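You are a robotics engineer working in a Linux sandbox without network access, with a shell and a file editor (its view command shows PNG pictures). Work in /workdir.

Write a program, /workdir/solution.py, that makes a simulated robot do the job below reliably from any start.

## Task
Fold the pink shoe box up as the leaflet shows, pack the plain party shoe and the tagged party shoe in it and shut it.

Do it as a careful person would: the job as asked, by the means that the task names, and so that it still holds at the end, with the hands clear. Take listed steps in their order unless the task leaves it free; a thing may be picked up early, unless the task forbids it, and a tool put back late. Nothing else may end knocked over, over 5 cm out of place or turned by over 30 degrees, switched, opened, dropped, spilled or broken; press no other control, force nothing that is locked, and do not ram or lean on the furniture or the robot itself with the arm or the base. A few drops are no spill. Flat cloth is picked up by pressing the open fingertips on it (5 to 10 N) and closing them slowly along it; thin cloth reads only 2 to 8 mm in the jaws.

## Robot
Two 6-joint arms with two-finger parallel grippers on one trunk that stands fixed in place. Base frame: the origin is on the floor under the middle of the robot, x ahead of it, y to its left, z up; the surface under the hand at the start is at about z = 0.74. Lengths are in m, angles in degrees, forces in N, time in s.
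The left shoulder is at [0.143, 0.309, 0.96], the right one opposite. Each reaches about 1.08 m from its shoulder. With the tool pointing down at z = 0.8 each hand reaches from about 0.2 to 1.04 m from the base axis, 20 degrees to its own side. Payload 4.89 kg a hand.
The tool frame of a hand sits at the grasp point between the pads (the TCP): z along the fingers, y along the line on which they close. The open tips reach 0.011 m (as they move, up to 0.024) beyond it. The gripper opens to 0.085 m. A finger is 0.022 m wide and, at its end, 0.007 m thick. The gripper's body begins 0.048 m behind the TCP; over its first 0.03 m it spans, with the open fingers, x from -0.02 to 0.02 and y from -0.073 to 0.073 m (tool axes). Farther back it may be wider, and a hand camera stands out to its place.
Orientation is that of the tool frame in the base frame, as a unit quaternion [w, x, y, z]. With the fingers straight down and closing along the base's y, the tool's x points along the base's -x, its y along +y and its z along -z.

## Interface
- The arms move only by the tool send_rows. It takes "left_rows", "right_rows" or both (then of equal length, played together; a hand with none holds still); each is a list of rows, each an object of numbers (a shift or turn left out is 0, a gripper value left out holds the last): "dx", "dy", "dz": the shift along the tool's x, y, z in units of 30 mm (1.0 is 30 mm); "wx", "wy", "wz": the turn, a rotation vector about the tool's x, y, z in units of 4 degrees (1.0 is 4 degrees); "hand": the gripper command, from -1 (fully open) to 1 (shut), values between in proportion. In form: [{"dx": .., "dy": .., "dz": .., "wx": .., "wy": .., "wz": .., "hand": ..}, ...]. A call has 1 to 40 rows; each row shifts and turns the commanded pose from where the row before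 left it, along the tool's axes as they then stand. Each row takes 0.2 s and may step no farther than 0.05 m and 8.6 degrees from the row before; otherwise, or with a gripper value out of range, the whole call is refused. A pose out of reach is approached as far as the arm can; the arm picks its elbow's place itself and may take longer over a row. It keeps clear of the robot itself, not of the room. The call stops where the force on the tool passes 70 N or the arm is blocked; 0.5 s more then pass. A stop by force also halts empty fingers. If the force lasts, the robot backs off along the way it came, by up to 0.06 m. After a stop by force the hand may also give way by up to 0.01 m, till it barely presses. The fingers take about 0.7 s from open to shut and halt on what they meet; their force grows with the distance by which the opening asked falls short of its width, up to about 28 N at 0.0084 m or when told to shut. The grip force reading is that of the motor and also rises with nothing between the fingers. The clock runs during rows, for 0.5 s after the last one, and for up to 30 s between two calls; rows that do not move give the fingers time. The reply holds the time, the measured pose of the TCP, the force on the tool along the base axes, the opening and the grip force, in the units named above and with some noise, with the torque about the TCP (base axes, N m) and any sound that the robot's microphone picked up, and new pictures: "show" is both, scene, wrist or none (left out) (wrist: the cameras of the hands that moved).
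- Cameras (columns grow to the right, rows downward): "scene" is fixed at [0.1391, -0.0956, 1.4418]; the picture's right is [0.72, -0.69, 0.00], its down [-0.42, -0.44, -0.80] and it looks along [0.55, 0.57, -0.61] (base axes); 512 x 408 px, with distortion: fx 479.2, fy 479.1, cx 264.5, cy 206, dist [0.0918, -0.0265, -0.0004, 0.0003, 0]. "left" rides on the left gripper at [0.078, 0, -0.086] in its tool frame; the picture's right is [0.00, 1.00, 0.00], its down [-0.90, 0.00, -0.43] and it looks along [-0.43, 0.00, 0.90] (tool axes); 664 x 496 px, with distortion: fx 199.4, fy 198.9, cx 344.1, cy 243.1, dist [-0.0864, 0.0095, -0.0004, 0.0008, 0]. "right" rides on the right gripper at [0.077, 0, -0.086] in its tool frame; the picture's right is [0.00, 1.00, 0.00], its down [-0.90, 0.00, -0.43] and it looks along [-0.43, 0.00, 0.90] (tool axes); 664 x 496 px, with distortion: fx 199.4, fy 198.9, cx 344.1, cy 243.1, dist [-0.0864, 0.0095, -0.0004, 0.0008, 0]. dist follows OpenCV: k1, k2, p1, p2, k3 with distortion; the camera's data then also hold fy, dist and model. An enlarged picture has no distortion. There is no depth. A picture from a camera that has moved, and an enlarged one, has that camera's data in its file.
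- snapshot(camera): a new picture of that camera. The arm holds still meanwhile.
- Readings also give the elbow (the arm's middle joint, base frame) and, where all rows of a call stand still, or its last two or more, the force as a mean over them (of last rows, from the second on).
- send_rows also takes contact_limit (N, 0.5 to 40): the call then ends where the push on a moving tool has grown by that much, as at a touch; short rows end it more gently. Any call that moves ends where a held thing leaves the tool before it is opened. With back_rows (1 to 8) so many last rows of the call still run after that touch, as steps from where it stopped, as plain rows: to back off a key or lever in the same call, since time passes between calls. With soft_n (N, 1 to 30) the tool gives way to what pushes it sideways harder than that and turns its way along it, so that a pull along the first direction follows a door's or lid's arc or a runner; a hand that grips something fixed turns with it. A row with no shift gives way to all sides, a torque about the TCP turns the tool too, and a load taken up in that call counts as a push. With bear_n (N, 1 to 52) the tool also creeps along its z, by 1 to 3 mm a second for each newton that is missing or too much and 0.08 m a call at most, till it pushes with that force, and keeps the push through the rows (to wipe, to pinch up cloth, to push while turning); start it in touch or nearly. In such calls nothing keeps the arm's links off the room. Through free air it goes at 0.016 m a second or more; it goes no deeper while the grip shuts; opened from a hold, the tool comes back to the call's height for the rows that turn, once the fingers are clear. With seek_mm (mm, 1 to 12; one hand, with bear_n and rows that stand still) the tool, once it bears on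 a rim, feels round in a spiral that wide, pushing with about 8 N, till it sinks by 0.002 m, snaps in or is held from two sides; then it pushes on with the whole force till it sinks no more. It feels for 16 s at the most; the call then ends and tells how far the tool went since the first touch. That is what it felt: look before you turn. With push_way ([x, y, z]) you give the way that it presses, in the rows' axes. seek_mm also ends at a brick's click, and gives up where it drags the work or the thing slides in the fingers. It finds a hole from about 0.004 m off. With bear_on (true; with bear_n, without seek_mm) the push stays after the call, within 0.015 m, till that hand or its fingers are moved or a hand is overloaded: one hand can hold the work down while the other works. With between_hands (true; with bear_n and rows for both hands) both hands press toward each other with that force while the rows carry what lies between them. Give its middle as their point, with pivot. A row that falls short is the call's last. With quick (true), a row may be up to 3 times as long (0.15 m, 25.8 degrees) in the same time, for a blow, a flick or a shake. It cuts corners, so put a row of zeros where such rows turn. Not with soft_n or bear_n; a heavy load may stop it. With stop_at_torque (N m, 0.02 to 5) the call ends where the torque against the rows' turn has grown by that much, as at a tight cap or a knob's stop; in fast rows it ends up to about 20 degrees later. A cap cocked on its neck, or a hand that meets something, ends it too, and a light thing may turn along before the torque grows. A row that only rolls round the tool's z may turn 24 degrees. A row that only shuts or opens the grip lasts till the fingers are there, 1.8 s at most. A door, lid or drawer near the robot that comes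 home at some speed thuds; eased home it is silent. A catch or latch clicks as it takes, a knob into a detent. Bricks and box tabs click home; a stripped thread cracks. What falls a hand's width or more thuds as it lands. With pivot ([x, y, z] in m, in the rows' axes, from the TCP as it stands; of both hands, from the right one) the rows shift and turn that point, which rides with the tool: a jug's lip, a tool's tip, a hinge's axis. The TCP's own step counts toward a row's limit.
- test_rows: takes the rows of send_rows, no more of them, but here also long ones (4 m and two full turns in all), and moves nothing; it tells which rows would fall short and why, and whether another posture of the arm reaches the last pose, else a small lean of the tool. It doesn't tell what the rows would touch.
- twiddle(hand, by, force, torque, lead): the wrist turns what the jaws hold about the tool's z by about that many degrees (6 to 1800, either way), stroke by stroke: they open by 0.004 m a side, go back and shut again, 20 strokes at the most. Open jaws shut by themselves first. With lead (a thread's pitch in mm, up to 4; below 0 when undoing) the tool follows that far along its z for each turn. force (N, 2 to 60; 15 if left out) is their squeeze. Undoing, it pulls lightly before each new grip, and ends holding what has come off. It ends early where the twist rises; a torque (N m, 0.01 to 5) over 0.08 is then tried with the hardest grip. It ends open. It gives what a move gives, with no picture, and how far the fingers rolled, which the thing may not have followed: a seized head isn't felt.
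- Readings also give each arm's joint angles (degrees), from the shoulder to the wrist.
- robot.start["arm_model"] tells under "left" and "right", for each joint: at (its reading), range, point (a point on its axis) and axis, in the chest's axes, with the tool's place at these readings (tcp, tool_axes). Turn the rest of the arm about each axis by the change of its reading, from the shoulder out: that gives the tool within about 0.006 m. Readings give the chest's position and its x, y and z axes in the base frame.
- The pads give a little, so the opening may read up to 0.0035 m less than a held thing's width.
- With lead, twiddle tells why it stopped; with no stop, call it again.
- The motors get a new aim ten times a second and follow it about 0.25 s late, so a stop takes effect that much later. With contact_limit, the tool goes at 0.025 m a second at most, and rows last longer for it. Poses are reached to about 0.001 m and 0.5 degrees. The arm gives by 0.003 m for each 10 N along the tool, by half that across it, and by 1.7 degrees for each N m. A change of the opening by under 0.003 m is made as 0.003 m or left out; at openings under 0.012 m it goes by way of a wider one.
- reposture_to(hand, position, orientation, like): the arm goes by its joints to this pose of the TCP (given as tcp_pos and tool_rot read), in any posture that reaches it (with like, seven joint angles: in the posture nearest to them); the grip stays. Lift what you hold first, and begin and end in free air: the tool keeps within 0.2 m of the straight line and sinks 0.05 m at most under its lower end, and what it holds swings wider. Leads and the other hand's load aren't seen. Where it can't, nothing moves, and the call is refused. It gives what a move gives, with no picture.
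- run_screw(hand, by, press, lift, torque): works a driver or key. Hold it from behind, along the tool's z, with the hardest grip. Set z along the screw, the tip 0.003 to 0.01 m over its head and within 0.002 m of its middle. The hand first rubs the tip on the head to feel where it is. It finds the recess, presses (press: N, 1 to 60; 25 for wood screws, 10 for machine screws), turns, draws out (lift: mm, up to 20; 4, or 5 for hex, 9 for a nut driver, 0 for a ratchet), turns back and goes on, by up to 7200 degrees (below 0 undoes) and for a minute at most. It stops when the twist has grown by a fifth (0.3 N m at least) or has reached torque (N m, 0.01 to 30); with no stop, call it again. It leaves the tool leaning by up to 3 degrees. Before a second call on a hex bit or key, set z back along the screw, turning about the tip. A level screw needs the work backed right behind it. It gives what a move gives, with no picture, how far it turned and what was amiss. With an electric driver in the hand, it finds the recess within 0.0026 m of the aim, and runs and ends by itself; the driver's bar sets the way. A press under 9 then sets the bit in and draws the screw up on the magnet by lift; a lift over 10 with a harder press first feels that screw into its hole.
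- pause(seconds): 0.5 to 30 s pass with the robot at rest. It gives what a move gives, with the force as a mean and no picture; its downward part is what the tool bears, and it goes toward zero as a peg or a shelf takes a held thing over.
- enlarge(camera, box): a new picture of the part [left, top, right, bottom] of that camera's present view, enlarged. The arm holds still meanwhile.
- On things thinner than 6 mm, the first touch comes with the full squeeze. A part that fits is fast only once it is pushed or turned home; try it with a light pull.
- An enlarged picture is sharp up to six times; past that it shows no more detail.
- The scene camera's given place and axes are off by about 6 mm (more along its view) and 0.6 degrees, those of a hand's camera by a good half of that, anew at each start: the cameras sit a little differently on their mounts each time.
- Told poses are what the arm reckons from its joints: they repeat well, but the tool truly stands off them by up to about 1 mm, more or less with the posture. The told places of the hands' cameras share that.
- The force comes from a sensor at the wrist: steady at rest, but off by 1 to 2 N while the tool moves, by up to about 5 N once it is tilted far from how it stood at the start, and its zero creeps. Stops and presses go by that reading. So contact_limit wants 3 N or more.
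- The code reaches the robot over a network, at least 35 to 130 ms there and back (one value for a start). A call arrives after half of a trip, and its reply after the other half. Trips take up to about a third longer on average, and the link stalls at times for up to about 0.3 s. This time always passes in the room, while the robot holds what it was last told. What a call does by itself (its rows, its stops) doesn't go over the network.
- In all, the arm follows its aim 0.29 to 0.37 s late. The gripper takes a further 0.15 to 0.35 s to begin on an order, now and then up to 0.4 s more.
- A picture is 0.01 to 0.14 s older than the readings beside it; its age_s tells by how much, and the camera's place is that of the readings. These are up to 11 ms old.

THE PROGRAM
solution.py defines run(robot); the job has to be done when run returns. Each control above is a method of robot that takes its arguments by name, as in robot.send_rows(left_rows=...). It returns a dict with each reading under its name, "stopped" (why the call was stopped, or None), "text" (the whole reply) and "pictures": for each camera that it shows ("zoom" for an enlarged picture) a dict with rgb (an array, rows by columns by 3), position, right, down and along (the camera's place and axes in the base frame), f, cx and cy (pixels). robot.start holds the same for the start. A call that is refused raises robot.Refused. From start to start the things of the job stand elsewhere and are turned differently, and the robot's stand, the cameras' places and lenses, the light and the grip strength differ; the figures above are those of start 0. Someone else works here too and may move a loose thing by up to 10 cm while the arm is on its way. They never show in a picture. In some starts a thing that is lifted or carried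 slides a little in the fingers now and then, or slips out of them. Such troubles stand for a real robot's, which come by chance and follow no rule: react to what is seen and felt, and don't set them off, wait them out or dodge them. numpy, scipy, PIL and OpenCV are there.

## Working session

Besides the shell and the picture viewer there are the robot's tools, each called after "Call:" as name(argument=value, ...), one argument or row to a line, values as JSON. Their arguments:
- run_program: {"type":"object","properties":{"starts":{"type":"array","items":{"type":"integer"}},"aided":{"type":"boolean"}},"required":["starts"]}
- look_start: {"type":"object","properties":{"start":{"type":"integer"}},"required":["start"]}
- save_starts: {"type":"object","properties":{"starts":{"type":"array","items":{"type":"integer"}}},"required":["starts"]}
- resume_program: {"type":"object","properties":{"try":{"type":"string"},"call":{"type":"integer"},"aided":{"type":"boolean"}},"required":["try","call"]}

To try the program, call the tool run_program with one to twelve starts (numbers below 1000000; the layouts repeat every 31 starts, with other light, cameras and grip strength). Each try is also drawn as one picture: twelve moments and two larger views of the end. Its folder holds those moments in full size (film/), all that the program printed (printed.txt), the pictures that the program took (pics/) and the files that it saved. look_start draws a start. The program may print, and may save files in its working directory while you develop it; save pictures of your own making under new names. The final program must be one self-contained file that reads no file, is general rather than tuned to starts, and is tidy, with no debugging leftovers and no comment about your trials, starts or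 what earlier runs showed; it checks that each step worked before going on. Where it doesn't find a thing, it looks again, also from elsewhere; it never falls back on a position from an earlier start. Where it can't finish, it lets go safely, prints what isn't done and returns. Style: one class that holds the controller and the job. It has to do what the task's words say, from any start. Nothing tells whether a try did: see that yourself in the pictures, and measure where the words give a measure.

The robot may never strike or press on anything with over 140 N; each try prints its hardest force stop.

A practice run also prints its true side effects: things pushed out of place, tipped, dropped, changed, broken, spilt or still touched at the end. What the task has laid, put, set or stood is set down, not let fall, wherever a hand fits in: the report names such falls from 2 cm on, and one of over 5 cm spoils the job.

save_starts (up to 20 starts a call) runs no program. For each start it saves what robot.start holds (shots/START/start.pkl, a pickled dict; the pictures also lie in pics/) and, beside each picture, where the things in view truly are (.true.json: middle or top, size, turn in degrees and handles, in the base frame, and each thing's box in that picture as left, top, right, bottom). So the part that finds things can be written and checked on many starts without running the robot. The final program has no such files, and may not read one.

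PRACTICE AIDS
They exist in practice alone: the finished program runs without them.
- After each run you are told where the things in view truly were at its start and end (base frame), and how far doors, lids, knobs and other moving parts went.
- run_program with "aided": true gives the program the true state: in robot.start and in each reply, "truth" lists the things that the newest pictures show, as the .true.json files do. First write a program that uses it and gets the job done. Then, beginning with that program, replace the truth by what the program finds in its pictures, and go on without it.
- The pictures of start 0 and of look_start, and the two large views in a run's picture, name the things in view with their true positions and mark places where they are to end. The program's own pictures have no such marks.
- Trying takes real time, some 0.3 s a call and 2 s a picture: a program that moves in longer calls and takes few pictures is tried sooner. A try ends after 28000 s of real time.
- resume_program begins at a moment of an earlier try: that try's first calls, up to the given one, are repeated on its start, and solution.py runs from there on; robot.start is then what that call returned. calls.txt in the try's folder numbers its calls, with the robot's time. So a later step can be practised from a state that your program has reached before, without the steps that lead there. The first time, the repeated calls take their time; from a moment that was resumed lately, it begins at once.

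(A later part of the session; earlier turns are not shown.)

```bash
cd /workdir/dev; cat vision.py
```

```text
#TOP
def mirrored(half):
    return half + [(u, -v) for u, v in half[::-1]]


def dotted(outline, spacing):
    """Points along a polygon, its corners among them, and the way out of it at each."""
    corners = np.array([(u, v, 0.0) for u, v in outline])
    points, outs, winding = [], [], np.cross(corners, np.roll(corners, -1, 0)).sum(0)
    for a, b in zip(corners, np.roll(corners, -1, 0)):
        count = max(1, round(np.linalg.norm(b - a) / spacing))
        points += [*np.linspace(a, b, count, endpoint=False)]
        outs += [unit(np.cross(b - a, winding))] * count
    return np.array(points), np.array(outs)


def blank():
    """For each panel of the flat blank: its parent, a point of its crease, the way out from there, its outline."""
    panels = {
        'base': (None, (0, 0), U, mirrored([(-69, 108.3), (69, 108.3)])),
        'front': ('base', (-69, 0), -U, mirrored([(-123, 5), (-132, 11), (-132, 105), (-69, 105)])),
        'back': ('base', (69, 0), U, mirrored([(69, 105), (132, 105)])),
        'lid': ('back', (132, 0), U, mirrored([(132, 97), (266.7, 97)])),
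        'tuck': ('lid', (266.7, 0), U, mirrored([(266.7, 92), (304, 92), (317.5, 85.5), (323, 72)]))}
    ear = [(71, 105), (71, 165), (75, 169), (113.5, 169), (126.5, 145), (130, 105)]
    wing = [(134.5, 97), (139, 111), (149.5, 124.5), (166, 137.5), (190, 150), (240, 150), (259.5, 97)]
    inner = [(66.3, 178.2), (63.2, 238), (50, 238), (48, 240.8), (24, 240.8), (22, 238)]
    for side, h in HAND.items():
        for name, parent, crease, outline in (
                ('front ear', 'front', 105, [(-u, v) for u, v in ear]),
                ('back ear', 'back', 105, ear),
                ('wing', 'lid', 97, wing),
                ('outer', 'base', 108.3, [(-70.5, 108.3), (-70.5, 171.5), (70.5, 171.5), (70.5, 108.3)]),
                ('top', h + ' outer', 171.5, [(-67, 171.5), (-67, 178.2), (67, 178.2), (67, 171.5)]),
                ('inner', h + ' top', 178.2, inner + [(-u, v) for u, v in inner[::-1]])):
            panels[f'{h} {name}'] = parent, (0, side * crease), side * V, [(u, side * v) for u, v in outline]
    return panels


def shoe():
    """Points of a shoe that stands on the origin with its toe along x: on its stuffing, on its upper and round it."""
    edge, outs = dotted(mirrored([(-82, 11), (-67, 21), (-13, 21), (10, 26), (42, 29), (70, 21), (85, 9)]), 9)
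    height = np.interp(edge[:, :1], (-83, -50, 20, 83), (36, 31, 28, 10)) * Z
    toe = [(x, y, 45 - 0.42 * x) for x in (48, 57, 66, 75) for y in (-12, -4, 4, 12)]
    return {'stuffing': np.array([*product((-70, -61, -52, -43, -34, -27, 15, 22), (-10, -3, 3, 10), [33])]),
            'upper': np.vstack([toe, [(31, y, 30) for y in (-12, -7, 7, 12)], (edge - 3 * outs + 0.7 * height)[::2]]),
            'ring': np.vstack([edge + 4 * outs, edge + 3 * outs + height])}


def sample(image, at):
    at = np.float32(at)
    return cv2.remap(image, at[..., 0], at[..., 1], cv2.INTER_LINEAR)


def climb(score, state, steps, rounds=3):
    """The nearest best of a score, sought along each key with ever shorter steps."""
    best = score(state)
    for scale in 0.5 ** np.arange(rounds):
        for _ in range(15):
            before = best
            for key, step in steps.items():
                for way in (step, -step):
                    trial = {**state, key: state[key] + way * scale}
                    value = score(trial)
                    if value > best:
                        best, state = value, trial
                        break
            if best == before:
                break
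    return state


PANELS, SHOE = blank(), shoe()
EDGES = {name: dotted(panel[3], 5) for name, panel in PANELS.items()}
STARTS = np.cumsum([len(points) for points, _ in EDGES.values()])[:-1]
EARS = np.concatenate([['ear' in name] * len(points) for name, (points, _) in EDGES.items()])


#CLASS
class Vision(Core):
    # Seeing

    def view(self, h, picture):
        """A hand camera's picture with the maps that tell card, table, shoe and gripper apart.

        The grey gripper at the foot of each picture gives the camera's colour cast. For finding edges, what is burnt
        out to white is given the card's hue.
        """
        view = {key: np.array(value) for key, value in picture.items() if key != 'model'}
        sharp = np.float32(picture['rgb'])
        soft = cv2.GaussianBlur(sharp, (0, 0), 1) + 6
        red, green, blue = np.log(soft).transpose(2, 0, 1)
        light, tint, warmth = soft.mean(2), red + blue - 2 * green, red - blue
        self.greys[h].append(np.median(warmth[-50:, 300:390]))
        warmth -= np.median(self.greys[h])
        pink, glare = (tint > 0.19) & (light > 55), soft.max(2) > 257
        table = (tint < 0.12) & (warmth > 0.22) & (light > 35)
        plain = pink | table | (light < 56) & np.where(tint < 0.12, warmth * light > 13, tint * light > 10)
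        clear, spread = np.pad(np.ones_like(light)[3:-3, 3:-3], 3), 1.6 * self.width(h)
        slot = 10 + 130 * (spread > 50)
        finger = vec((20 + spread, 10), (60 + spread, 55), (260 + spread, 170), (250 + spread, 270), (0, 270),
                     (0, slot), (0.3 * spread, slot), (0.4 * spread, 10))
        for side in HAND:
            cv2.fillPoly(clear, [np.int32(finger * (side, 1) + (view['cx'], view['cy']))], 0)
        ground = cv2.GaussianBlur(np.float32(np.dstack([plain | glare, plain & ~glare])), (0, 0), 1)
        evidence = np.select([pink, table, glare | (light < 55)], [1, -1, 0], -0.3)
        cut = cv2.morphologyEx(red - green, cv2.MORPH_BLACKHAT, np.ones((7, 7))) - 2.5 / light
        cut = np.clip(cut, 0, 0.08) * (light > 0.8 * cv2.blur(light, (9, 9))) * clear
        burnt = np.clip((sharp[..., 2] - 236) / 16, 0, 1)
        magenta = np.maximum(sharp @ np.float32([1, -2, 1]), 200 * burnt - 100)
        burnt = cv2.GaussianBlur(burnt, (0, 0), 1)
        return dict(view, hand=h, tint=np.maximum(tint, 0.8 * burnt - 0.4), light=light, magenta=magenta, burnt=burnt,
                    clear=clear, fair=clear * ~glare, cut=cut, evidence=np.float32(evidence * clear),
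                    maps=np.dstack([np.log(light), ground]))

    def snap(self, h):
        return self.view(h, self.robot.snapshot(camera=h)['pictures'][h])

    def see(self, state, view, points):
        """Where points of the base frame lie in a picture, whose camera sits on its mount as the state has it."""
        mount = vec(*(state.get((view['hand'], i), 0) for i in range(6)))
        axes = np.column_stack([view['right'], view['down'], view['along']])
        local = ((points - 1000 * view['position']) @ axes - mount[:3]) @ cv2.Rodrigues(np.radians(mount[3:]))[0]
        x, y = np.moveaxis(np.clip(local[..., :2] / np.maximum(local[..., 2:], 1), -4, 4), -1, 0)
        k1, k2, p1, p2, k3 = view['dist']
        r2 = x * x + y * y
        g = 1 + r2 * (k1 + r2 * (k2 + r2 * k3))
        x, y = x * g + 2 * p1 * x * y + p2 * (r2 + 2 * x * x), y * g + p1 * (r2 + 2 * y * y) + 2 * p2 * x * y
        return np.stack([view['f'] * x + view['cx'], view['fy'] * y + view['cy']], -1)

    def shape(self, state):
        """The points along the edges of all panels, with the panel's normal and the way out at each."""
        frames = {None: (turn(Z, state['angle']), vec(state['x'], state['y'], TABLE + 1.3))}
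        parts = []
        for name, (parent, crease, out, _) in PANELS.items():
            axes, origin = frames[parent]
            folded = axes @ turn(vec(out[1], -out[0], 0), state[name])
            frames[name] = axes, origin = folded, origin + (axes - folded)[:, :2] @ crease
            points, outs = EDGES[name]
            parts.append([points @ axes.T + origin, np.tile(axes[:, 2], (len(points), 1)), outs @ axes.T])
        return np.concatenate(parts, 1)

    def faces(self, state, view, points, normals):
        """The pixels of the points, taken on that face of the card which looks toward the camera."""
        side = np.sign(((1000 * view['position'] - points) * normals).sum(1, keepdims=True))
        return self.see(state, view, points + 1.3 * side * normals)

    def silhouette(self, view, pixels):
        mask = np.zeros(view['light'].shape, np.uint8)
        for outline in np.split(np.int32(np.round(8 * pixels)), STARTS):
            cv2.fillPoly(mask, [outline], 1, shift=3)
        return mask

    def overlap(self, state, views):
        """How well the box covers what is pink in the pictures, and its ears' edges the grey strips of cut card."""
        points, normals, _ = self.shape(state)
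        total = 0
        for view in views:
            pixels = self.faces(state, view, points, normals)
            mask = self.silhouette(view, pixels)
            total += cv2.mean(view['evidence'], mask)[0] * cv2.countNonZero(mask)
            total += 300 * sample(view['cut'], pixels[None, EARS]).sum()
        return total

    def excess(self, state, view):
        """How many pink pixels lie close beyond the box's outline."""
        points, normals, _ = self.shape(state)
        mask = self.silhouette(view, self.faces(state, view, points, normals))
        beyond = cv2.distanceTransform(1 - mask, cv2.DIST_L2, 3)
        return ((beyond > 2.5) & (beyond < 12) & (view['evidence'] > 0)).sum()

    def match(self, state, view, reach):
        """The outline points where the card is seen to end, their pixels and normals, and how many should be seen."""
        points, normals, outs = self.shape(state)
        pixels, ahead, beyond = (self.faces(state, view, points + step, normals)
                                 for step in (0, np.cross(normals, outs), outs))
        across = (ahead - pixels)[:, ::-1] * (1, -1)
        across /= np.linalg.norm(across, axis=1, keepdims=True) + 1e-9
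        across *= np.sign(((beyond - pixels) * across).sum(1, keepdims=True))
        near = pixels[:, None] + vec(-2.5, 2.5, 4)[:, None] * across[:, None]
        due = (sample(self.silhouette(view, pixels), near) == (1, 0, 0)).all(1)
        due &= sample(view['maps'][..., 1] * view['clear'], near)[:, 0] > 0.5
        due &= sample(view['burnt'], near)[:, 2] < 0.3
        offsets = np.arange(-reach - 3, reach + 3.1, 0.5)
        magenta, tint, light = (sample(view[key], pixels[:, None] + offsets[:, None] * across[:, None])
                                for key in ('magenta', 'tint', 'light'))
        fall = (magenta[:, 4:-8] + magenta[:, 5:-7] - magenta[:, 7:-5] - magenta[:, 8:-4]) / (light[:, :-12] + 1)
        fall *= (tint[:, :-12] > 0.14) & (tint[:, 12:] < 0.55 * tint[:, :-12])
        fall *= (light[:, :-12] > 45) & (light[:, 12:] > 0)
        offsets = offsets[6:-6]
        peak = offsets[np.argmax(fall * (1 - 0.4 * np.abs(offsets) / reach), 1)]
        weights = np.maximum(fall - 0.5 * fall.max(1, keepdims=True), 0) * (np.abs(offsets - peak[:, None]) < 2)
        found = np.flatnonzero(due & (fall.max(1) > 0.15) & (weights.sum(1) > 0) & (np.abs(peak) < reach))
        offset = weights[found] @ offsets / weights[found].sum(1)
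        return found, pixels[found] + offset[:, None] * across[found], across[found], due.sum()

    def refine(self, state, views, spread):
        """Fit the outline to the edges seen; spread tells how far each free key may be off.

        Returns the state, and for each picture how many outline points lie on an edge and how many should.
        """
        spread = {**spread, **{(view['hand'], 'blur'): 0.5 for view in views}}
        sigma, first = vec(*spread.values()), vec(*(state.get(key, 0) for key in spread))
        x = first.copy()
        for reach in (9, 6, 4, 3, 3):
            matches = [self.match(state, view, reach) for view in views]

            def misfit(x):
                trial = {**state, **dict(zip(spread, x))}
                points, normals, _ = self.shape(trial)
                return [((self.faces(trial, view, points[found], normals[found]) - pixels) * across).sum(1)
                        + trial[view['hand'], 'blur'] for view, (found, pixels, across, _) in zip(views, matches)]
            errors = np.concatenate(misfit(x))
            slopes = np.column_stack([(np.concatenate(misfit(x + step)) - errors) * 20
                                      for step in 0.05 * np.eye(len(x))])
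            change = np.zeros(len(x))
            for _ in range(5):
                weighted = slopes.T / (2 + 2 * ((errors + slopes @ change) / (0.25 * reach)) ** 2)
                change = -np.linalg.solve(weighted @ slopes + np.diag(sigma ** -2),
                                          weighted @ errors + (x - first) / sigma ** 2)
            x += change
            state = {**state, **dict(zip(spread, x))}
        return state, np.array([((np.abs(errors) < 1.2).sum(), due) for errors, (*_, due) in zip(misfit(x), matches)])

    def locate(self, views, scans=(), wide=False):
        """The box's state that fits the pictures, with the named panels tried at all angles, or None."""
        def score(state):
            return self.overlap(state, views) - 0.5 * sum(abs(state[name] - self.state[name]) for name in PANELS)
        steps = dict(x=16, y=16, angle=6)
        offsets = [(u, v, a) for u in (-70, 0, 70) for v in (-70, 0, 70) for a in (-25, 0, 25)] if wide else [(0, 0, 0)]
        trials = [{**self.state, **{key: self.state[key] + d for key, d in zip(PLACE, offset)}} for offset in offsets]
        state = max((climb(score, trial, steps, 2) for trial in trials), key=score)
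        for _ in range(2):
            for name in scans:
                angles = range(-60, 133, 4) if 'ear' in name else range(0, 121 if name in ('front', 'back') else 91, 3)
                state = max([state] + [{**state, name: angle} for angle in angles], key=score)
            state = climb(score, state, {**steps, **dict.fromkeys(sorted(self.loose), 8)})
        state, counts = self.refine(state, views, {**dict.fromkeys(PLACE, 10), **dict.fromkeys(sorted(self.loose), 5)})
        seen, due = counts.sum(0)
        self.note(views, scans, state, counts)
        return state if seen > max(130, 0.45 * due) else None

    def look(self, *scans):
        """Find the box anew with the hands that are free; where that fails, look from other places."""
        free = [h for h in HANDS if h not in self.busy]
        for nudge in (vec(-40, 0, 40), vec(80, 0, 0), vec(-40, 0, -40), None):
            views = [self.snap(h) for h in free]
            state = self.locate(views, scans) or self.locate(views, scans, wide=True)
            if state:
                self.state = state
                return views
            if nudge is None:
                raise RuntimeError('the box cannot be made out')
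            for h in free:
                self.shift(h, nudge, wait=2)

    def shoe_pixels(self, view, places, points):
        """Where points of a shoe lie in a picture, for each place (x, y, z of its sole's middle, heading, pitch)."""
        axes = Rotation.from_euler('ZY', places[:, 3:], degrees=True).inv().as_matrix()
        return self.see(self.state, view, points @ axes + places[:, None, :3])

    def shoe_score(self, views, places, quorum, stride=1):
        """How well a shoe fits the pictures at each place: light stuffing, a dark upper, card or table round it.

        A place that is in view in fewer pictures than the quorum scores less.
        """
        total = count = 0
        for view in views:
            clear = view['clear'].copy()
            if self.packed is not None:
                pixels = self.shoe_pixels(view, self.in_base([self.packed]), SHOE['ring'])
                cv2.fillConvexPoly(clear, cv2.convexHull(np.int32(pixels)), 0)
            means, weight = [], 1
            for points in SHOE.values():
                at = self.shoe_pixels(view, places, points[::stride])
                seen = sample(clear, at)[..., None] + 1e-4
                means.append((sample(view['maps'], at) * seen).sum(1).T / seen.sum((1, 2)))
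                weight = np.minimum(weight, np.clip(2.5 * seen.mean((1, 2)) - 1, 0, 1))
            stuffing, upper, ring = means
            fit = np.clip(stuffing[0] - upper[0], -1, 1.1) + 1.4 * ring[1] - 1.2 * upper[1] - stuffing[2]
            total, count = total + weight * fit, count + weight
        return total / np.maximum(count, quorum)

    def fit_shoe(self, views, places, quorum, askew):
        """The best score and its place, searched from the places given; only a shoe askew may rise and pitch."""
        both = (-1, 0, 1)
        off_level = both if askew else [0]
        scores = np.concatenate([self.shoe_score(views, part, quorum, 3)
                                 for part in np.array_split(places, len(places) // 5000 + 1)])
        steps = np.array([*product(both, both, off_level, both, off_level)]) * (1, 1, 1, 0.8, 0.8)
        places = places[np.argsort(scores)[-12:]]
        for size in (8, 8, 4, 4, 4, 2, 2, 1, 1):
            trials = places[:, None] + size * steps
            scores = self.shoe_score(views, trials.reshape(-1, 5), quorum).reshape(len(places), -1)
            places = trials[range(len(places)), scores.argmax(1)]
        return scores.max(), places[scores.max(1).argmax()]

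    def find_shoe(self, views, places, least):
        """The place at which a shoe fits best, or None; one that stands on its sole is preferred."""
        raised = places[:, 2] > TABLE + 5
        quorum = 0.75 * len(views) if raised.any() else 0.7
        fits = {askew: self.fit_shoe(views, places[raised == askew], quorum, askew) for askew in set(raised)}
        score, place = fits[max(fits, key=lambda askew: fits[askew][0] - 0.2 * askew)]
        self.note_shoe(views, score, place)
        return place if score > least else None

    def slip(self, h, place):
        """How far toward its toe a shoe in the hand lies from a place, told by where its stuffing begins.

        The glossy heel before it is dark, or mirrors the ground.
        """
        view, line = self.snap(h), np.array([*product(range(-140, 30), (-5, 0, 5), [33])])
        maps = sample(view['maps'], self.shoe_pixels(view, self.in_base([place]), line))
        light, ground, plain = maps.reshape(-1, 3, 3).mean(1).T
        paper = light - plain
        heel = np.where(light > 1, np.minimum(light + 0.5 * ground, paper + 0.4), 9)
        steps = {x - 64: paper[x + 2:x + 32].mean() - heel[x - 14:x - 2].mean() for x in range(14, 138)}
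        best = max(steps, key=steps.get); self.note_slip(h, view, place, best, steps[best])
        return best if steps[best] > 1 else 0

    def in_base(self, places):
        places = np.array(places, float)
        return np.column_stack([places[:, :3] @ self.axes.T + self.origin, places[:, 3:] + (self.state['angle'], 0)])

    def in_box(self, place):
        return vec(*(place[:3] - self.origin) @ self.axes, wrap(place[3] - self.state['angle']), place[4])

    def survey(self, views):
        """Find the edges of the table, as distances from the blank along the table's own axes."""
        way = np.arange(-700, 700, 5.0)
        grid = np.dstack([*np.meshgrid(way, way), np.zeros((len(way),) * 2)])
        votes = sum(sample(view['fair'] * (view['maps'][..., 2] - 0.5), self.see(self.state, view, grid + self.origin))
                    for view in views)

        def score(edges):
            u, v, _ = np.moveaxis(grid @ turn(Z, edges['angle']), -1, 0)
            depth = np.min([u - edges['front'], edges['back'] - u, v - edges['right'], edges['left'] - v], 0)
            return (np.clip(depth / 5 + 0.5, 0, 1) * votes).sum()
        edges = dict(angle=self.state['angle'], front=-120, back=300, left=300, right=-300)
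        for _ in range(2):
            edges = climb(score, edges, {**dict.fromkeys(edges, 32), 'angle': 6}, 4)
        self.table = dict(edges, origin=self.origin, axes=turn(Z, edges['angle']))

    def spot_shoe(self, side, views, least):
        """Seek a shoe all over the table on a side of the box, and keep its place in mind; returns it, or None."""
        table = self.table
        ahead, across = np.arange(table['front'], table['back'] - 100, 16), np.arange(table['right'], table['left'], 16)
        spots = np.array([*product(ahead, across, [0])]) @ table['axes'].T + table['origin']
        u, v, _ = ((spots - self.origin) @ self.axes).T
        spots = spots[side * v > np.where(u > 160, 40, 120)]
        places = [(*spot, heading, 0) for spot in spots for heading in range(0, 360, 20)]
        place = self.find_shoe(views, np.array(places), least)
        if place is not None:
            self.shoes[side] = place
        return place

    def find_blank(self, views):
        """The blank's rough place, tried from all over the reach of the arms."""
        def score(state):
            return self.overlap(state, views)
        trials = sorted(({**self.state, 'x': x, 'y': y, 'angle': a} for x in range(400, 900, 80)
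                         for y in range(-480, 561, 80) for a in range(-90, 91, 30)), key=score)
        return max((climb(score, trial, dict(x=32, y=32, angle=12), 4) for trial in trials[-6:]), key=score)

    def calibrate(self):
        """Find the blank, and from it how the hand cameras truly sit on their mounts; then the table and the shoes."""
        mounts = {(h, i): sigma for h in HANDS for i, sigma in enumerate((2, 2, 5, 0.3, 0.3, 0.3))}
        views = [self.view(h, self.now['pictures'][h]) for h in HANDS]
        for _ in range(3):
            self.state = self.find_blank(views)
            self.park(1, -1)
            views = [self.snap(h) for h in HANDS]
            self.state = self.find_blank(views)
            for side, h in HAND.items():
                for azimuth in (100, 180, 260):
                    axes = tool(camera=azimuth - self.state['angle'])
                    tip = vec(50, 60 * side, 180) - 60 * axes[:, 0]
                    self.move({h: self.viewpoint(side, tip, axes)}, wait=2, strict=False)
                    views.append(self.snap(h))
                self.park(side)
            state, counts = self.refine(self.state, views, {**dict.fromkeys(PLACE, 20), **mounts})
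            self.note(views, (), state, counts)
            if (counts[:, 0] > 0.45 * counts[:, 1]).all():
                self.state = state
                self.survey(views)
                for side in HAND:
                    self.spot_shoe(side, views, 0.9)
                return
            views = [self.snap(h) for h in HANDS]
        raise RuntimeError('the flat blank cannot be made out')
```

```bash
cd /workdir/dev; cat core.py; cat dbg.py
```

```text
"""Folds the shoe box from its flat blank, packs both shoes and shuts it.

Lengths are in mm, angles in degrees. The box frame has u from the front wall toward the lid, v to the left and z up
from the table; a side is 1 for left and -1 for right.
"""
import re
from contextlib import suppress
from itertools import product

import cv2
import numpy as np
from scipy.spatial.transform import Rotation

HAND = {1: 'left', -1: 'right'}
HANDS = tuple(HAND.values())
U, V, Z = np.eye(3)
TABLE = 740.0
PLACE = ('x', 'y', 'angle')
LID_HINGE = np.array([70.5, 0, 64.3])
FLAPS, EARS_OUT, LID, TUCK = (-70, 70, -241, 241), (-132, 135, -185, 185), (132, 250, -150, 150), (250, 323, -92, 92)
TRAY = (-80, 230, -170, 170)


def vec(*x):
    return np.array(x, float)


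def unit(v):
    return np.asarray(v, float) / np.linalg.norm(v)


def sin(a):
    return np.sin(np.radians(a))


def cos(a):
    return np.cos(np.radians(a))


def wrap(a):
    return (a + 180) % 360 - 180


def turn(axis, degrees):
    return cv2.Rodrigues(unit(axis) * np.radians(degrees))[0]


def tool(lean_u=0.0, lean_v=0.0, camera=180.0):
    """Axes of a tool that points down, its back end leaning toward +u and +v, its camera toward an azimuth."""
    axes = turn(Z, camera) @ np.diag([1, -1, -1])
    lean = np.hypot(lean_u, lean_v)
    return turn(vec(-lean_v, lean_u, 0), lean) @ axes if lean else axes


def swing(first, last, count):
    """Orientations from one to another on which the camera never faces ahead, where the wrist has its stop."""
    ends = []
    for axes in (first, last):
        across = np.cross(-Z, axes[:, 2])
        lean = across * np.arctan2(np.linalg.norm(across), -axes[2, 2]) / max(np.linalg.norm(across), 1e-9)
        x = Rotation.from_rotvec(-lean).apply(axes[:, 0])
        ends.append([*lean, np.arctan2(x[1], x[0]) % (2 * np.pi)])
    way = np.linspace(*ends, count + 1)
    return Rotation.from_rotvec(way[:, :3]) * Rotation.from_rotvec(way[:, 3:] * Z) * Rotation.from_rotvec(np.pi * U)


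def place_of(state):
    return vec(*(state[key] for key in PLACE))


def finger_reach(gap):
    """How far the fingertips reach beyond the TCP at an opening."""
    return np.sqrt(57.5 ** 2 - (gap / 2 - 5.7) ** 2) - 33.3


def at_box(place):
    """Whether a shoe's place in the box frame is in, on or close by the box."""
    return abs(place[1]) < 170 and place[0] < 70


def behind_heel(place):
    """A shoe's place, shifted back to where the camera of the hand that takes it stands out."""
    return place - 70 * vec(cos(place[3]), sin(place[3]), 0, 0, 0)


class Halted(RuntimeError):
    """A move ended before its goal."""


#CLASS
class Core:
    def __init__(self, robot):
        self.robot = robot
        self.now = robot.start
        self.aim, self.clicks = {}, 0
        self.gap = {h: min(85.0, self.width(h)) for h in HANDS}
        for h in HANDS:
            self.resync(h)
        self.state = dict.fromkeys(PLACE + tuple(PANELS), 0.0)
        self.loose, self.busy = set(), set()
        self.shoulders = {side: 1000 * np.add(self.now['arm_model'][h]['point'][0], self.now['chest position'])
                          for side, h in HAND.items()}
        self.table = dict(left=np.inf, right=-np.inf, origin=self.origin, axes=self.axes)
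        self.shoes, self.packed = {}, None
        self.greys = {h: [] for h in HANDS}

    # Moving the hands

    @property
    def origin(self):
        return vec(self.state['x'], self.state['y'], TABLE)

    @property
    def axes(self):
        return turn(Z, self.state['angle'])

    def measured(self, h):
        w, x, y, z = self.now[h + '_tool_rot']
        return 1000 * np.array(self.now[h + '_tcp_pos']), Rotation.from_quat([x, y, z, w]).as_matrix()

    def resync(self, h):
        self.aim[h] = self.measured(h)

    def width(self, h):
        return 1000 * self.now[h + '_gripper_width']

    def tip(self, h):
        p, axes = self.measured(h)
        return self.axes.T @ (p + axes[:, 2] * finger_reach(self.width(h)) - self.origin)

    def force(self, h):
        return self.axes.T @ np.array(self.now[h + '_force'])

    def pose(self, tip, axes, gap=0.0):
        """The TCP pose that puts the point between the fingertips at a place in the box frame."""
        axes = self.axes @ axes
        return self.origin + self.axes @ np.asarray(tip, float) - axes[:, 2] * finger_reach(gap), axes, gap

    def strain(self, side, pose):
        """By how much a wrist is too far from its shoulder, too near to it or to the other one, and too far out.

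        Beyond the table's left edge is a wall, and beyond its right edge a bench with things on it.
        """
        p, axes, _ = pose
        centre, across = (p - 242 * axes[:, 2] - self.shoulders[s] for s in (side, -side))
        radius = max(np.hypot(*centre[:2]), 134)
        aside = turn(Z, np.degrees(np.arctan2(centre[1], centre[0]) + side * np.arcsin(134 / radius))) @ V
        wrist = centre + 100 * unit(np.cross(aside, axes[:, 2])) + 134 * side * aside
        _, v, z = (self.shoulders[side] + wrist - self.table['origin']) @ self.table['axes']
        out = max(v + 76 - self.table['left'], min(self.table['right'] - 165 - v, 205 - z))
        return np.maximum((np.linalg.norm(wrist) - 785, 310 - radius, 325 - np.hypot(*across[:2]), out), 0)

    def easiest(self, side, *ways):
        """Of several places of the fingertips, each with the tool's axes, the first that strains the arm least."""
        tip, axes = min(ways, key=lambda way: self.strain(side, self.pose(*way)).sum())
        return vec(*tip), axes

    def viewpoint(self, side, tip, axes):
        """A pose to take a picture from, shifted as far as the arm's reach demands."""
        p, axes, gap = pose = self.pose(tip, axes)
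        far, near, across, _ = self.strain(side, pose)
        own, other = (unit((p - self.shoulders[s]) * (1, 1, 0)) for s in (side, -side))
        return p + (near - far) * own + 1.3 * across * other, axes, gap

    def rows(self, paths, step, spin):
        """The rows for each hand, and for each row the number of the pose that it heads for."""
        at = {h: self.aim[h] + (self.gap[h],) for h in paths}
        rows, heads = {h: [] for h in paths}, []
        for i, goal in enumerate(dict(zip(paths, poses)) for poses in zip(*paths.values())):
            count = max(1, *(int(np.ceil(np.linalg.norm(goal[h][0] - at[h][0]) / step - 1e-6)) for h in paths))
            while True:
                turns = {h: swing(at[h][1], goal[h][1], count) for h in paths}
                largest = max(np.degrees((r[:-1].inv() * r[1:]).magnitude().max()) for r in turns.values())
                if largest <= spin:
                    break
                count = int(np.ceil(count * largest / spin))
            for h, r in turns.items():
                shifts = r[:-1].inv().apply((goal[h][0] - at[h][0]) / count / 30)
                twists = (r[:-1].inv() * r[1:]).as_rotvec(degrees=True) / 4
                hands = np.clip(1 - 2 * np.linspace(at[h][2], goal[h][2], count + 1)[1:] / 85, -1, 1)
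                rows[h] += [dict(zip(('dx', 'dy', 'dz', 'wx', 'wy', 'wz', 'hand'), values))
                            for values in np.column_stack([shifts, twists, hands]).tolist()]
            at = goal
            heads += [i] * count
        return rows, heads

    def falls_short(self, paths):
        """In how many rows the robot reckons that its arms cannot follow the paths."""
        rows, _ = self.rows(paths, 200, 40)
        text = self.robot.test_rows(**{h + '_rows': r for h, r in rows.items()})['text']
        return sum(len(named.split(',')) for named in re.findall(r'fall short: row ([\d, ]+)', text))

    def move(self, paths, step=30.0, spin=8.0, wait=0, retries=4, strict=True, **options):
        """Play a pose or a list of poses for each hand; a strict move that ends early raises Halted.

        Card that slides between the fingers makes the robot stop as if a load had slipped out, and the move goes on.
        """
        paths = {h: p if isinstance(p, list) else [p] for h, p in paths.items()}
        count = max(map(len, paths.values()))
        paths = {h: p + p[-1:] * (count - len(p)) for h, p in paths.items()}
        rows, heads = self.rows(paths, step, spin)
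        for h, p in paths.items():
            rows[h] += [{}] * wait
            self.aim[h], self.gap[h] = p[-1][:2], p[-1][2]
        for i in range(0, len(heads) + wait, 40):
            self.now = self.robot.send_rows(**{h + '_rows': r[i:i + 40] for h, r in rows.items()}, **options)
            self.clicks += self.now['text'].count('click')
            stop = self.now['stopped'] or ''
            if stop or 'short by' in self.now['text']:
                row = re.search(r'row (\d+)', stop)
                head = heads[min(i + int(row.group(1)) - 1, len(heads) - 1)] if row else 0
                for h, p in paths.items():
                    self.resync(h)
                    self.gap[h] = p[head][2]
                if retries and 'left the tool' in stop:
                    rest = {h: p[head:] for h, p in paths.items()}
                    return self.move(rest, step, spin, wait, retries - 1, strict, **options)
                if strict:
                    raise Halted(stop or 'a pose is out of reach')
                return

    def grip(self, h, gap, wait=2):
        self.move({h: self.aim[h] + (gap,)}, wait=wait)

    def shift(self, h, by, **options):
        """Shift a hand that may be pressing on something, and take its aim anew in free air."""
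        self.move({h: (self.aim[h][0] + self.axes @ by, self.aim[h][1], self.gap[h])}, strict=False, **options)
        self.resync(h)
        self.busy.discard(h)

    def dwell(self, seconds):
        self.now = self.robot.pause(seconds=seconds)

    def bear(self, h, newtons, seconds, stay=False):
        """Push straight down with a force, and again if the push is cut short."""
        for _ in range(4):
            self.now = self.robot.send_rows(**{h + '_rows': [{}] * round(5 * seconds)}, bear_n=newtons, bear_on=stay,
                                            push_way=(self.aim[h][1].T @ -Z).tolist())
            self.clicks += self.now['text'].count('click')
            self.resync(h)
            if not self.now['stopped']:
                break

    def press(self, h, tip, axes, newtons):
        """Set the fingertips on a flat part of the card and leave them pressing there."""
        self.move({h: self.pose(tip + 30 * Z, axes)}, step=25, wait=1)
        self.resync(h)
        self.move({h: self.pose(tip + 8 * Z, axes)}, step=25)
        self.bear(h, newtons, 1.6, stay=True)
        self.busy.add(h)

    def lookout(self, side):
        """The pose from which a hand's camera overlooks the box."""
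        return self.viewpoint(side, (-10 - 25 * side, 170 * side, 275), tool(-18 - 4 * side))

    def park(self, *sides):
        self.move({HAND[s]: self.lookout(s) for s in sides}, wait=2, strict=False)
        for s in sides:
            self.resync(HAND[s])
            self.busy.discard(HAND[s])

    def retreat(self):
        """Let go of the card and draw both hands back along their fingers, last the one that holds the box down."""
        for h in sorted(HANDS, key=lambda h: h in self.busy):
            self.resync(h)
            if self.tip(h)[2] < 240:
                p, axes = self.aim[h]
                gap = self.width(h) + 14 * (self.width(h) > 1)
                self.move({h: (p - 3 * axes[:, 2], axes, min(gap, 85))}, wait=3, strict=False)
                self.shift(h, -110 * axes[:, 2] @ self.axes)
                self.shift(h, max(0, 275 - self.tip(h)[2]) * Z)
        self.park(1, -1)
#END
import pickle
np.set_printoptions(precision=1, suppress=True, linewidth=220)
SHORT = {'front wall': 'front', 'back wall': 'back', 'lid': 'lid', 'tuck flap': 'tuck'}
for _h in HANDS:
    SHORT.update({f'{_h} {a}': f'{_h} {b}' for a, b in (('front ear',) * 2, ('back ear',) * 2, ('lid wing', 'wing'), ('outer wall', 'outer'), ('wall top', 'top'), ('inner wall', 'inner'))})
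def abbr(n): return ''.join(w[0] for w in n.split()).upper()
import builtins
LOG = open('log.txt', 'w')
def print(*a):
    builtins.print(*a, file=LOG, flush=True)
    t = ' '.join(map(str, a))
    if any(k in t for k in ('FAILED', 'HALTED', 'STOP', 'RETRY', 'DONE')): builtins.print(t[:200])
class Spy:
    def __init__(s, robot): s.r = robot; s.start = robot.start; s.n = 0; s.Refused = robot.Refused; s.truth = {}; s.take(robot.start)
    def take(s, rep):
        t = rep.get('truth') or []
        for x in (t['things'] if isinstance(t, dict) else t): s.truth[x['name']] = dict(x, n=s.n)
    def __getattr__(s, k):
        f = getattr(s.r, k)
        def g(**kw):
            out = f(**kw); s.n += 1; s.take(out); return out
        return g
class Debug:
    verbose = False; angs = False
    def fresh(s): return {k: t for k, t in s.robot.truth.items() if t['n'] >= s.robot.n - 1}
    def true_state(s):
        out = {}
        for k, t in s.fresh().items():
            if k == 'pink shoe box': out.update(x=1000 * t['centre'][0], y=1000 * t['centre'][1], angle=t['yaw'] + 90)
            elif k[14:] in SHORT and 'now' in t: out[SHORT[k[14:]]] = t['now']
        return out
    def view(s, h, picture):
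        v = super().view(h, picture); v['raw'] = picture; v['width'] = s.width(h); return v
    def keep(s, views, **kw):
        raw = [(v['hand'], v.get('width', 85), dict(v['raw'], rgb=cv2.imencode('.png', v['raw']['rgb'])[1])) for v in views]
        pickle.dump(dict(views=raw, prior=s.state, loose=s.loose, busy=s.busy, table=s.table, shoes=s.shoes, packed=s.packed, greys=s.greys, truth=s.true_state(), things=s.fresh(), **kw), open(f"{'s' if 'place' in kw else 'b'}_{s.robot.n:03d}.pkl", 'wb'))
    def note(s, views, scans, state, counts):
        t = s.true_state(); out = f'[{s.robot.n}] look {counts[:, 0].sum()}/{counts[:, 1].sum()} min{(counts[:, 0] / (counts[:, 1] + 1)).min():.2f}'
        out += f" d{s.axes.T[:2, :2] @ vec(state['x'] - s.state['x'], state['y'] - s.state['y'])}"
        if 'x' in t: out += f" ERR{s.axes.T[:2, :2] @ vec(state['x'] - t['x'], state['y'] - t['y'])} {state['angle'] - t['angle']:.1f}"
        out += ''.join(f" {abbr(k)}={state[k]:.0f}" + (f'({t[k]:.0f})' if k in t else '') for k in sorted(s.loose | set(scans)) if k in scans or abs(state[k] - t.get(k, state[k])) > 8)
        print(' '.join(out.split())); s.keep(views, scans=scans, state=state)
    def note_shoe(s, views, score, place):
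        out = f'[{s.robot.n}] shoe {score:.2f} {s.in_box(place)}'
        for k, t in s.fresh().items():
            e = turn(Z, t['yaw']).T @ (place[:3] + turn(Z, place[3]) @ turn(V, place[4]) @ (20 * Z) - 1000 * vec(*t['centre'])) if 'party shoe' in k else None
            if e is not None and np.abs(e).max() < 50: out += f" ERR{k[:5]}{e} {wrap(place[3] - t['yaw']):.0f} t{t['tilt']}"
        print(' '.join(out.split())); s.keep(views, place=place)
    def note_slip(s, h, view, place, best, score):
        pl = s.in_base([place])[0]; out = f'[{s.robot.n}] slip {best} {score:.2f}'
        for k, t in s.fresh().items():
            e = turn(Z, pl[3]).T @ (1000 * vec(*t['centre']) - pl[:3]) if 'party shoe' in k else None
            if e is not None and np.abs(e).max() < 70 and abs(e[1]) < 30: out += f" TRUE{e} t{t['tilt']}"
        print(out); s.keep([view], place=pl, slip=best)
    def move(s, paths, *a, tag='', **kw):
        n = s.clicks
        if 'front' in s.table:
            for h, ps in paths.items():
                side = 1 if h == 'left' else -1; worst = (999,)
                for p, R, _ in ps if isinstance(ps, list) else [ps]:
                    W = p - 242 * R[:, 2]; x, y, _ = W - vec(60, 420 * side, 0)
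                    o = turn(Z, np.degrees(np.arctan2(y, x) + side * np.arcsin(134 / np.hypot(x, y)))) @ V
                    w = (W + 100 * unit(np.cross(o, R[:, 2])) + 127 * side * o - s.table['origin']) @ s.table['axes']
                    beyond = s.table['right'] - w[1]
                    c = s.table['left'] - w[1] if side > 0 else min(max(60 - beyond, w[2] - 64, s.table['front'] + 270 - w[0]), max(240 - beyond, w[2] - 156, s.table['front'] + 270 - w[0]))
                    worst = min(worst, (round(c), tuple(w.round().tolist())))
                if worst[0] < (70 if side > 0 else 90): print(f'[{s.robot.n}] NEAR {h}', *worst)
        try: super().move(paths, *a, **kw)
        except Halted:
            s.say('HALTED'); raise
        if s.clicks > n: tag += ' CLICK'
        if tag or ((s.now['stopped'] or 'short by' in s.now['text']) and 'contact_limit' not in kw) or s.verbose: s.say(tag, paths)
    def say(s, tag, hs=HANDS):
        out = f"[{s.robot.n}] {tag}"
        for h in hs:
            if s.tip(h)[2] > 260: continue
            e = s.axes.T @ (s.measured(h)[0] - s.aim[h][0])
            out += f" |{h[0]} {s.tip(h).round()} F{s.force(h).round()} w{s.width(h):.1f}" + (f" err{e.round()}" if np.abs(e).max() > 2.5 else '')
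        if s.now['stopped']: out += ' STOP ' + str(s.now['stopped'])[8:230]
        for l in s.now['text'].split('\n'):
            if 'sound' in l or 'heard' in l or 'short' in l or 'reach' in l: out += ' ## ' + l[:150]
        print(' '.join(out.replace('. ', ' ').replace('.]', ']').split()))
    def ang(s, tag=''):
        if not s.angs: return
        s.robot.snapshot(camera='scene'); t = s.true_state(); out = ''
        if 'x' in t: out = f"box{s.axes.T[:2, :2] @ vec(t['x'] - s.state['x'], t['y'] - s.state['y'])} {t['angle'] - s.state['angle']:.0f}"
        print('   T', tag, out, ' '.join(f'{abbr(k)}={v:.0f}' for k, v in sorted(t.items()) if k not in PLACE and abs(v - s.state[k]) > 2.5))
    def achieve(s, step, done, failure):
        def check():
            ok = done()
            if not ok: print(f'[{s.robot.n}] RETRY', failure)
            return ok
        super().achieve(step, check, failure)
    def shoe_truth(s, tag=''):
        print('   S', tag, *[f"{k[:5]}{((1000 * vec(*x['centre']) - s.origin) @ s.axes).round()} h{wrap(x['yaw'] - s.state['angle']):.0f} t{x['tilt']} z{x['foot_top_z']}" for k, x in s.fresh().items() if 'party' in k])
    def heights(s):
        if not s.angs: return
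        s.robot.snapshot(camera='scene'); t = s.fresh()
        print('   H', *[f"{abbr(k[14:]) or 'base'}{((1000 * vec(*x['centre']) - s.origin) @ s.axes).round()}{x.get('now', '')}" for k, x in t.items() if k[14:] in ('', 'tuck flap', 'lid', 'right lid wing', 'front wall', 'back wall', 'left inner wall') and 'pink' in k], f'w{s.width("left"):.1f}')
    def mark(s, tag):
        print(f'=== {tag} [{s.robot.n}] t={s.now["clock"]:.0f}')
        pickle.dump(dict(state=s.state, loose=s.loose, busy=s.busy, table=s.table, shoes=s.shoes, packed=s.packed, greys=s.greys), open(f'm_{tag}.pkl', 'wb'))
```

View /workdir/runs/121_start423/film.png

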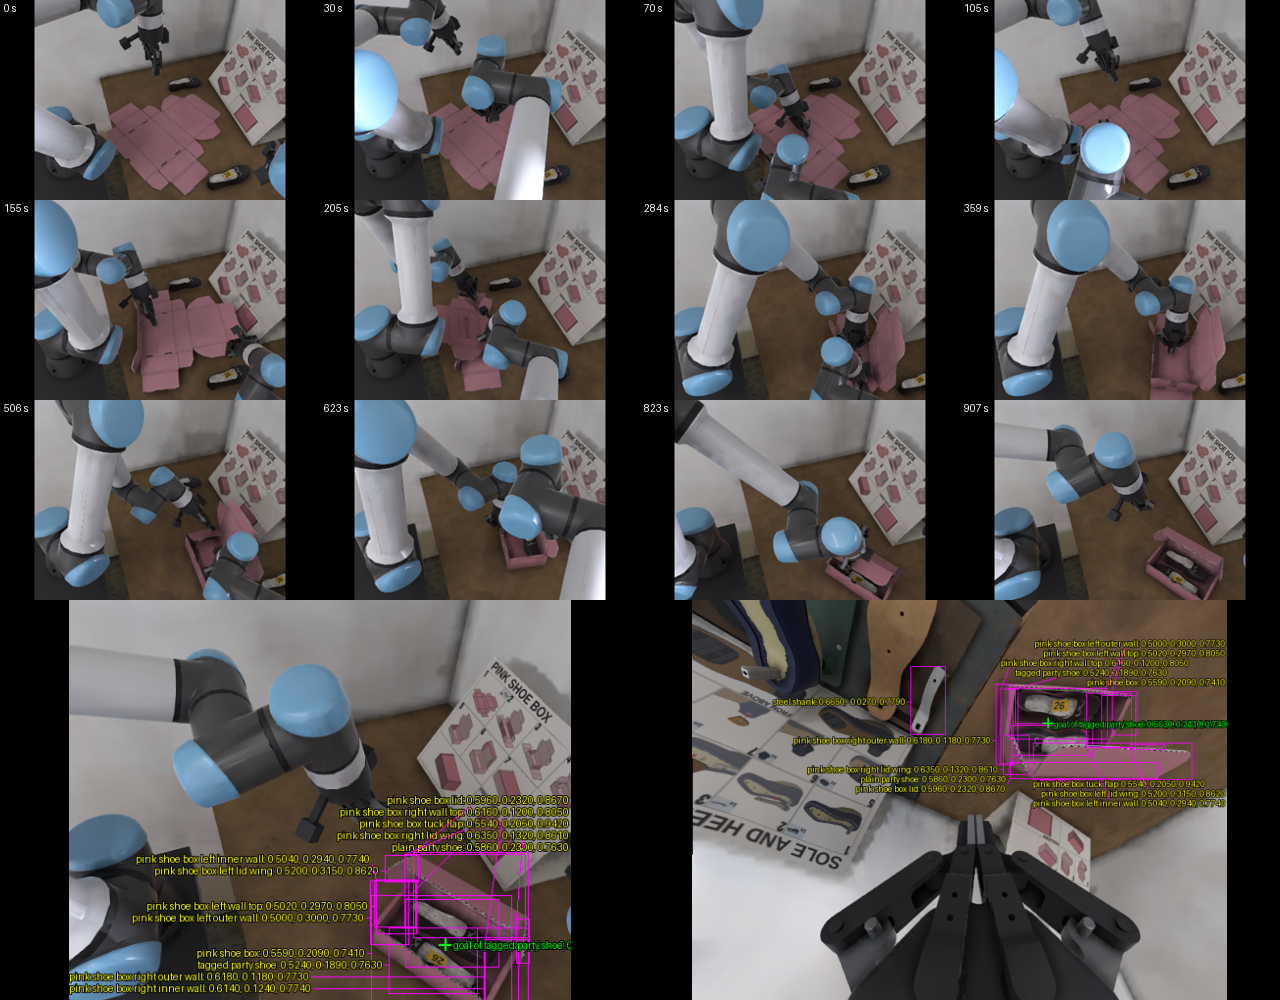

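View /workdir/runs/121_start424/film.png

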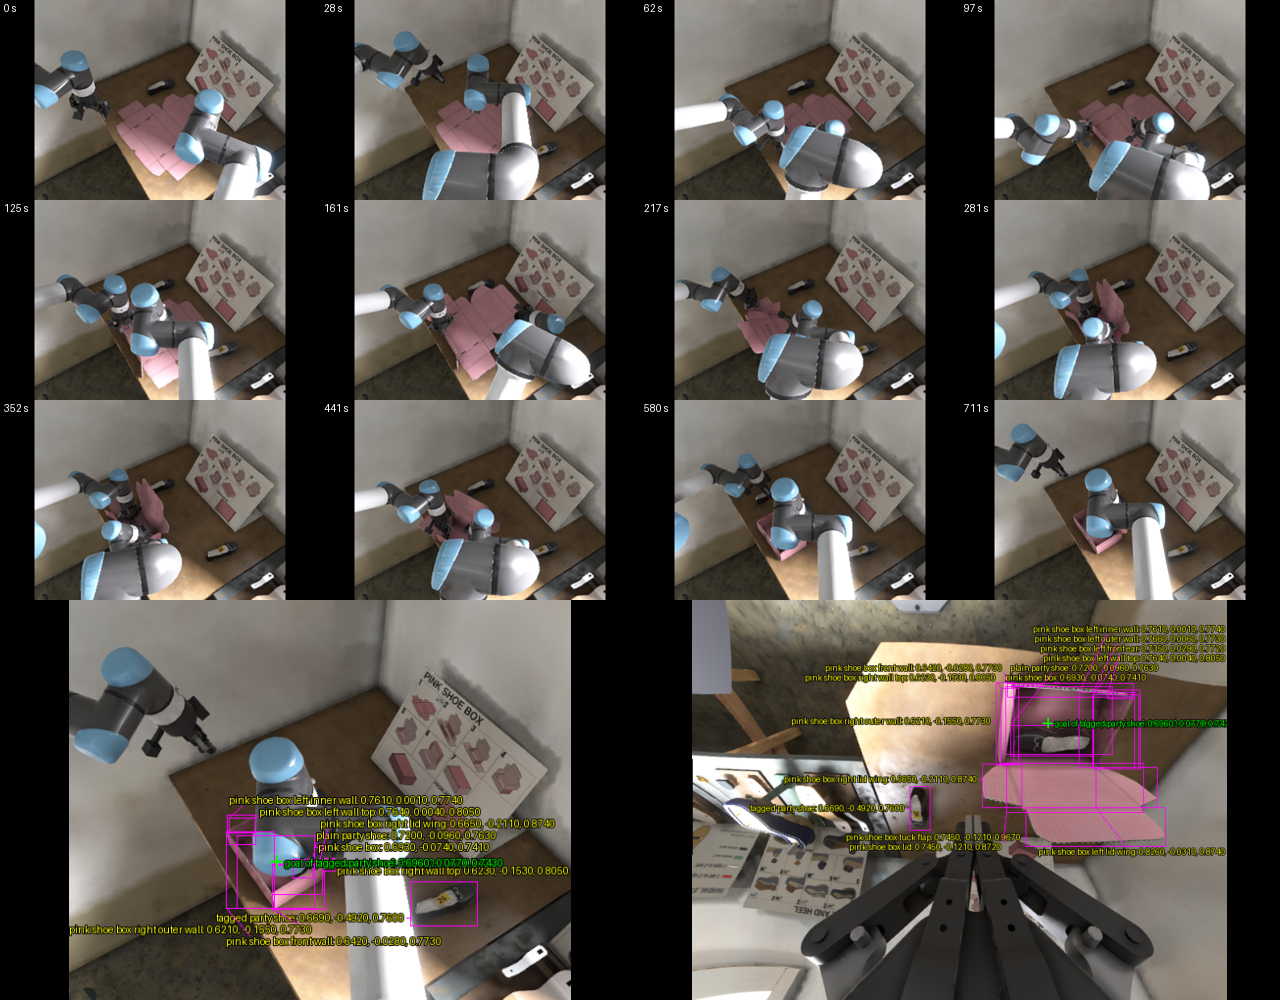

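```bash
cd /workdir/runs; wc -l 121_start423/calls.txt; tail -n 95 121_start423/calls.txt | cut -c1-260; ls 121_start423/pics | tail -40
```

```text
417 121_start423/calls.txt
323 693.2 s send_rows
324 694.8 s send_rows
325 699.1 s send_rows
326 711.6 s pause
327 714.0 s send_rows
328 715.5 s send_rows
329 716.6 s send_rows
330 720.2 s send_rows
331 720.2 s snapshot
332 720.3 s snapshot
333 723.3 s send_rows
334 723.4 s snapshot
335 723.5 s snapshot
336 726.2 s send_rows
337 728.5 s send_rows
338 734.6 s send_rows
339 739.1 s send_rows
340 741.1 s send_rows
341 742.8 s send_rows
342 744.9 s send_rows
343 745.0 s snapshot
344 748.2 s send_rows
345 749.8 s send_rows
346 751.3 s send_rows
347 753.0 s send_rows
348 761.8 s send_rows
349 764.7 s send_rows
350 766.2 s send_rows
351 767.8 s send_rows
352 768.7 s send_rows
353 770.2 s send_rows
354 771.4 s send_rows
355 772.3 s send_rows
356 778.2 s send_rows
357 780.6 s send_rows
358 780.6 s snapshot
359 780.8 s snapshot
360 783.6 s send_rows
361 786.3 s send_rows
362 786.4 s snapshot
363 786.4 s snapshot
364 789.7 s send_rows
365 791.2 s send_rows
366 795.3 s send_rows
367 799.9 s send_rows
368 801.8 s send_rows
369 803.5 s send_rows
370 805.7 s send_rows
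371 805.7 s snapshot
372 809.0 s send_rows
373 810.5 s send_rows
374 812.0 s send_rows
375 813.8 s send_rows
376 822.6 s send_rows
377 825.5 s send_rows
378 827.1 s send_rows
379 828.6 s send_rows
380 829.5 s send_rows
381 831.0 s send_rows
382 832.3 s send_rows
383 833.2 s send_rows
384 839.1 s send_rows
385 841.5 s send_rows
386 841.5 s snapshot
387 841.6 s snapshot
388 844.5 s send_rows
389 847.2 s send_rows
390 847.3 s snapshot
391 847.4 s snapshot
392 850.5 s send_rows
393 852.1 s send_rows
394 856.2 s send_rows
395 860.8 s send_rows
396 862.7 s send_rows
397 864.4 s send_rows
398 866.6 s send_rows
399 866.6 s snapshot
400 869.9 s send_rows
401 871.4 s send_rows
402 872.9 s send_rows
403 874.7 s send_rows
404 883.4 s send_rows
405 886.3 s send_rows
406 887.9 s send_rows
407 889.4 s send_rows
408 890.3 s send_rows
409 891.9 s send_rows
410 893.0 s send_rows
411 894.0 s send_rows
412 899.9 s send_rows
413 902.3 s send_rows
414 902.3 s snapshot
415 902.4 s snapshot
416 905.2 s send_rows
417 906.6 s send_rows
364_right.json
364_right.png
366_left.json
366_left.png
367_right.json
367_right.png
377_left.json
377_left.png
378_right.json
378_right.png
380_left.json
380_left.png
381_right.json
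381_right.png
390_left.json
390_left.png
406_left.json
406_left.png
407_right.json
407_right.png
410_left.json
410_left.png
411_right.json
411_right.png
419_left.json
419_left.png
435_left.json
435_left.png
436_right.json
436_right.png
439_left.json
439_left.png
440_right.json
440_right.png
449_left.json
449_left.png
464_left.json
464_left.png
465_right.json
465_right.png
```

```bash
cd /workdir/runs; tail -n 30 121_start424/calls.txt | cut -c1-200; ls 121_start424/pics | tail -40; ls 121_start424/pics | wc -l
```

```text
305 668.5 s snapshot
306 669.4 s snapshot
307 669.5 s snapshot
308 673.3 s send_rows
309 673.4 s snapshot
310 673.5 s snapshot
311 675.4 s send_rows
312 677.6 s send_rows
313 680.9 s send_rows
314 682.5 s send_rows
315 683.8 s send_rows
316 687.4 s send_rows
317 687.5 s snapshot
318 687.6 s snapshot
319 689.9 s send_rows
320 690.0 s snapshot
321 692.3 s send_rows
322 692.4 s snapshot
323 695.5 s send_rows
324 695.5 s snapshot
325 698.5 s send_rows
326 698.6 s snapshot
327 698.7 s snapshot
328 701.0 s send_rows
329 701.1 s snapshot
330 703.3 s send_rows
331 705.4 s send_rows
332 705.5 s snapshot
333 707.7 s send_rows
334 711.2 s send_rows
331_right.json
331_right.png
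333_left.json
333_left.png
334_right.json
334_right.png
336_left.json
336_left.png
339_right.json
339_right.png
349_left.json
349_left.png
350_right.json
350_right.png
351_left.json
351_left.png
352_right.json
352_right.png
354_left.json
354_left.png
355_right.json
355_right.png
362_left.json
362_left.png
363_right.json
363_right.png
366_right.json
366_right.png
368_right.json
368_right.png
370_right.json
370_right.png
372_left.json
372_left.png
373_right.json
373_right.png
375_left.json
375_left.png
378_right.json
378_right.png
208
```

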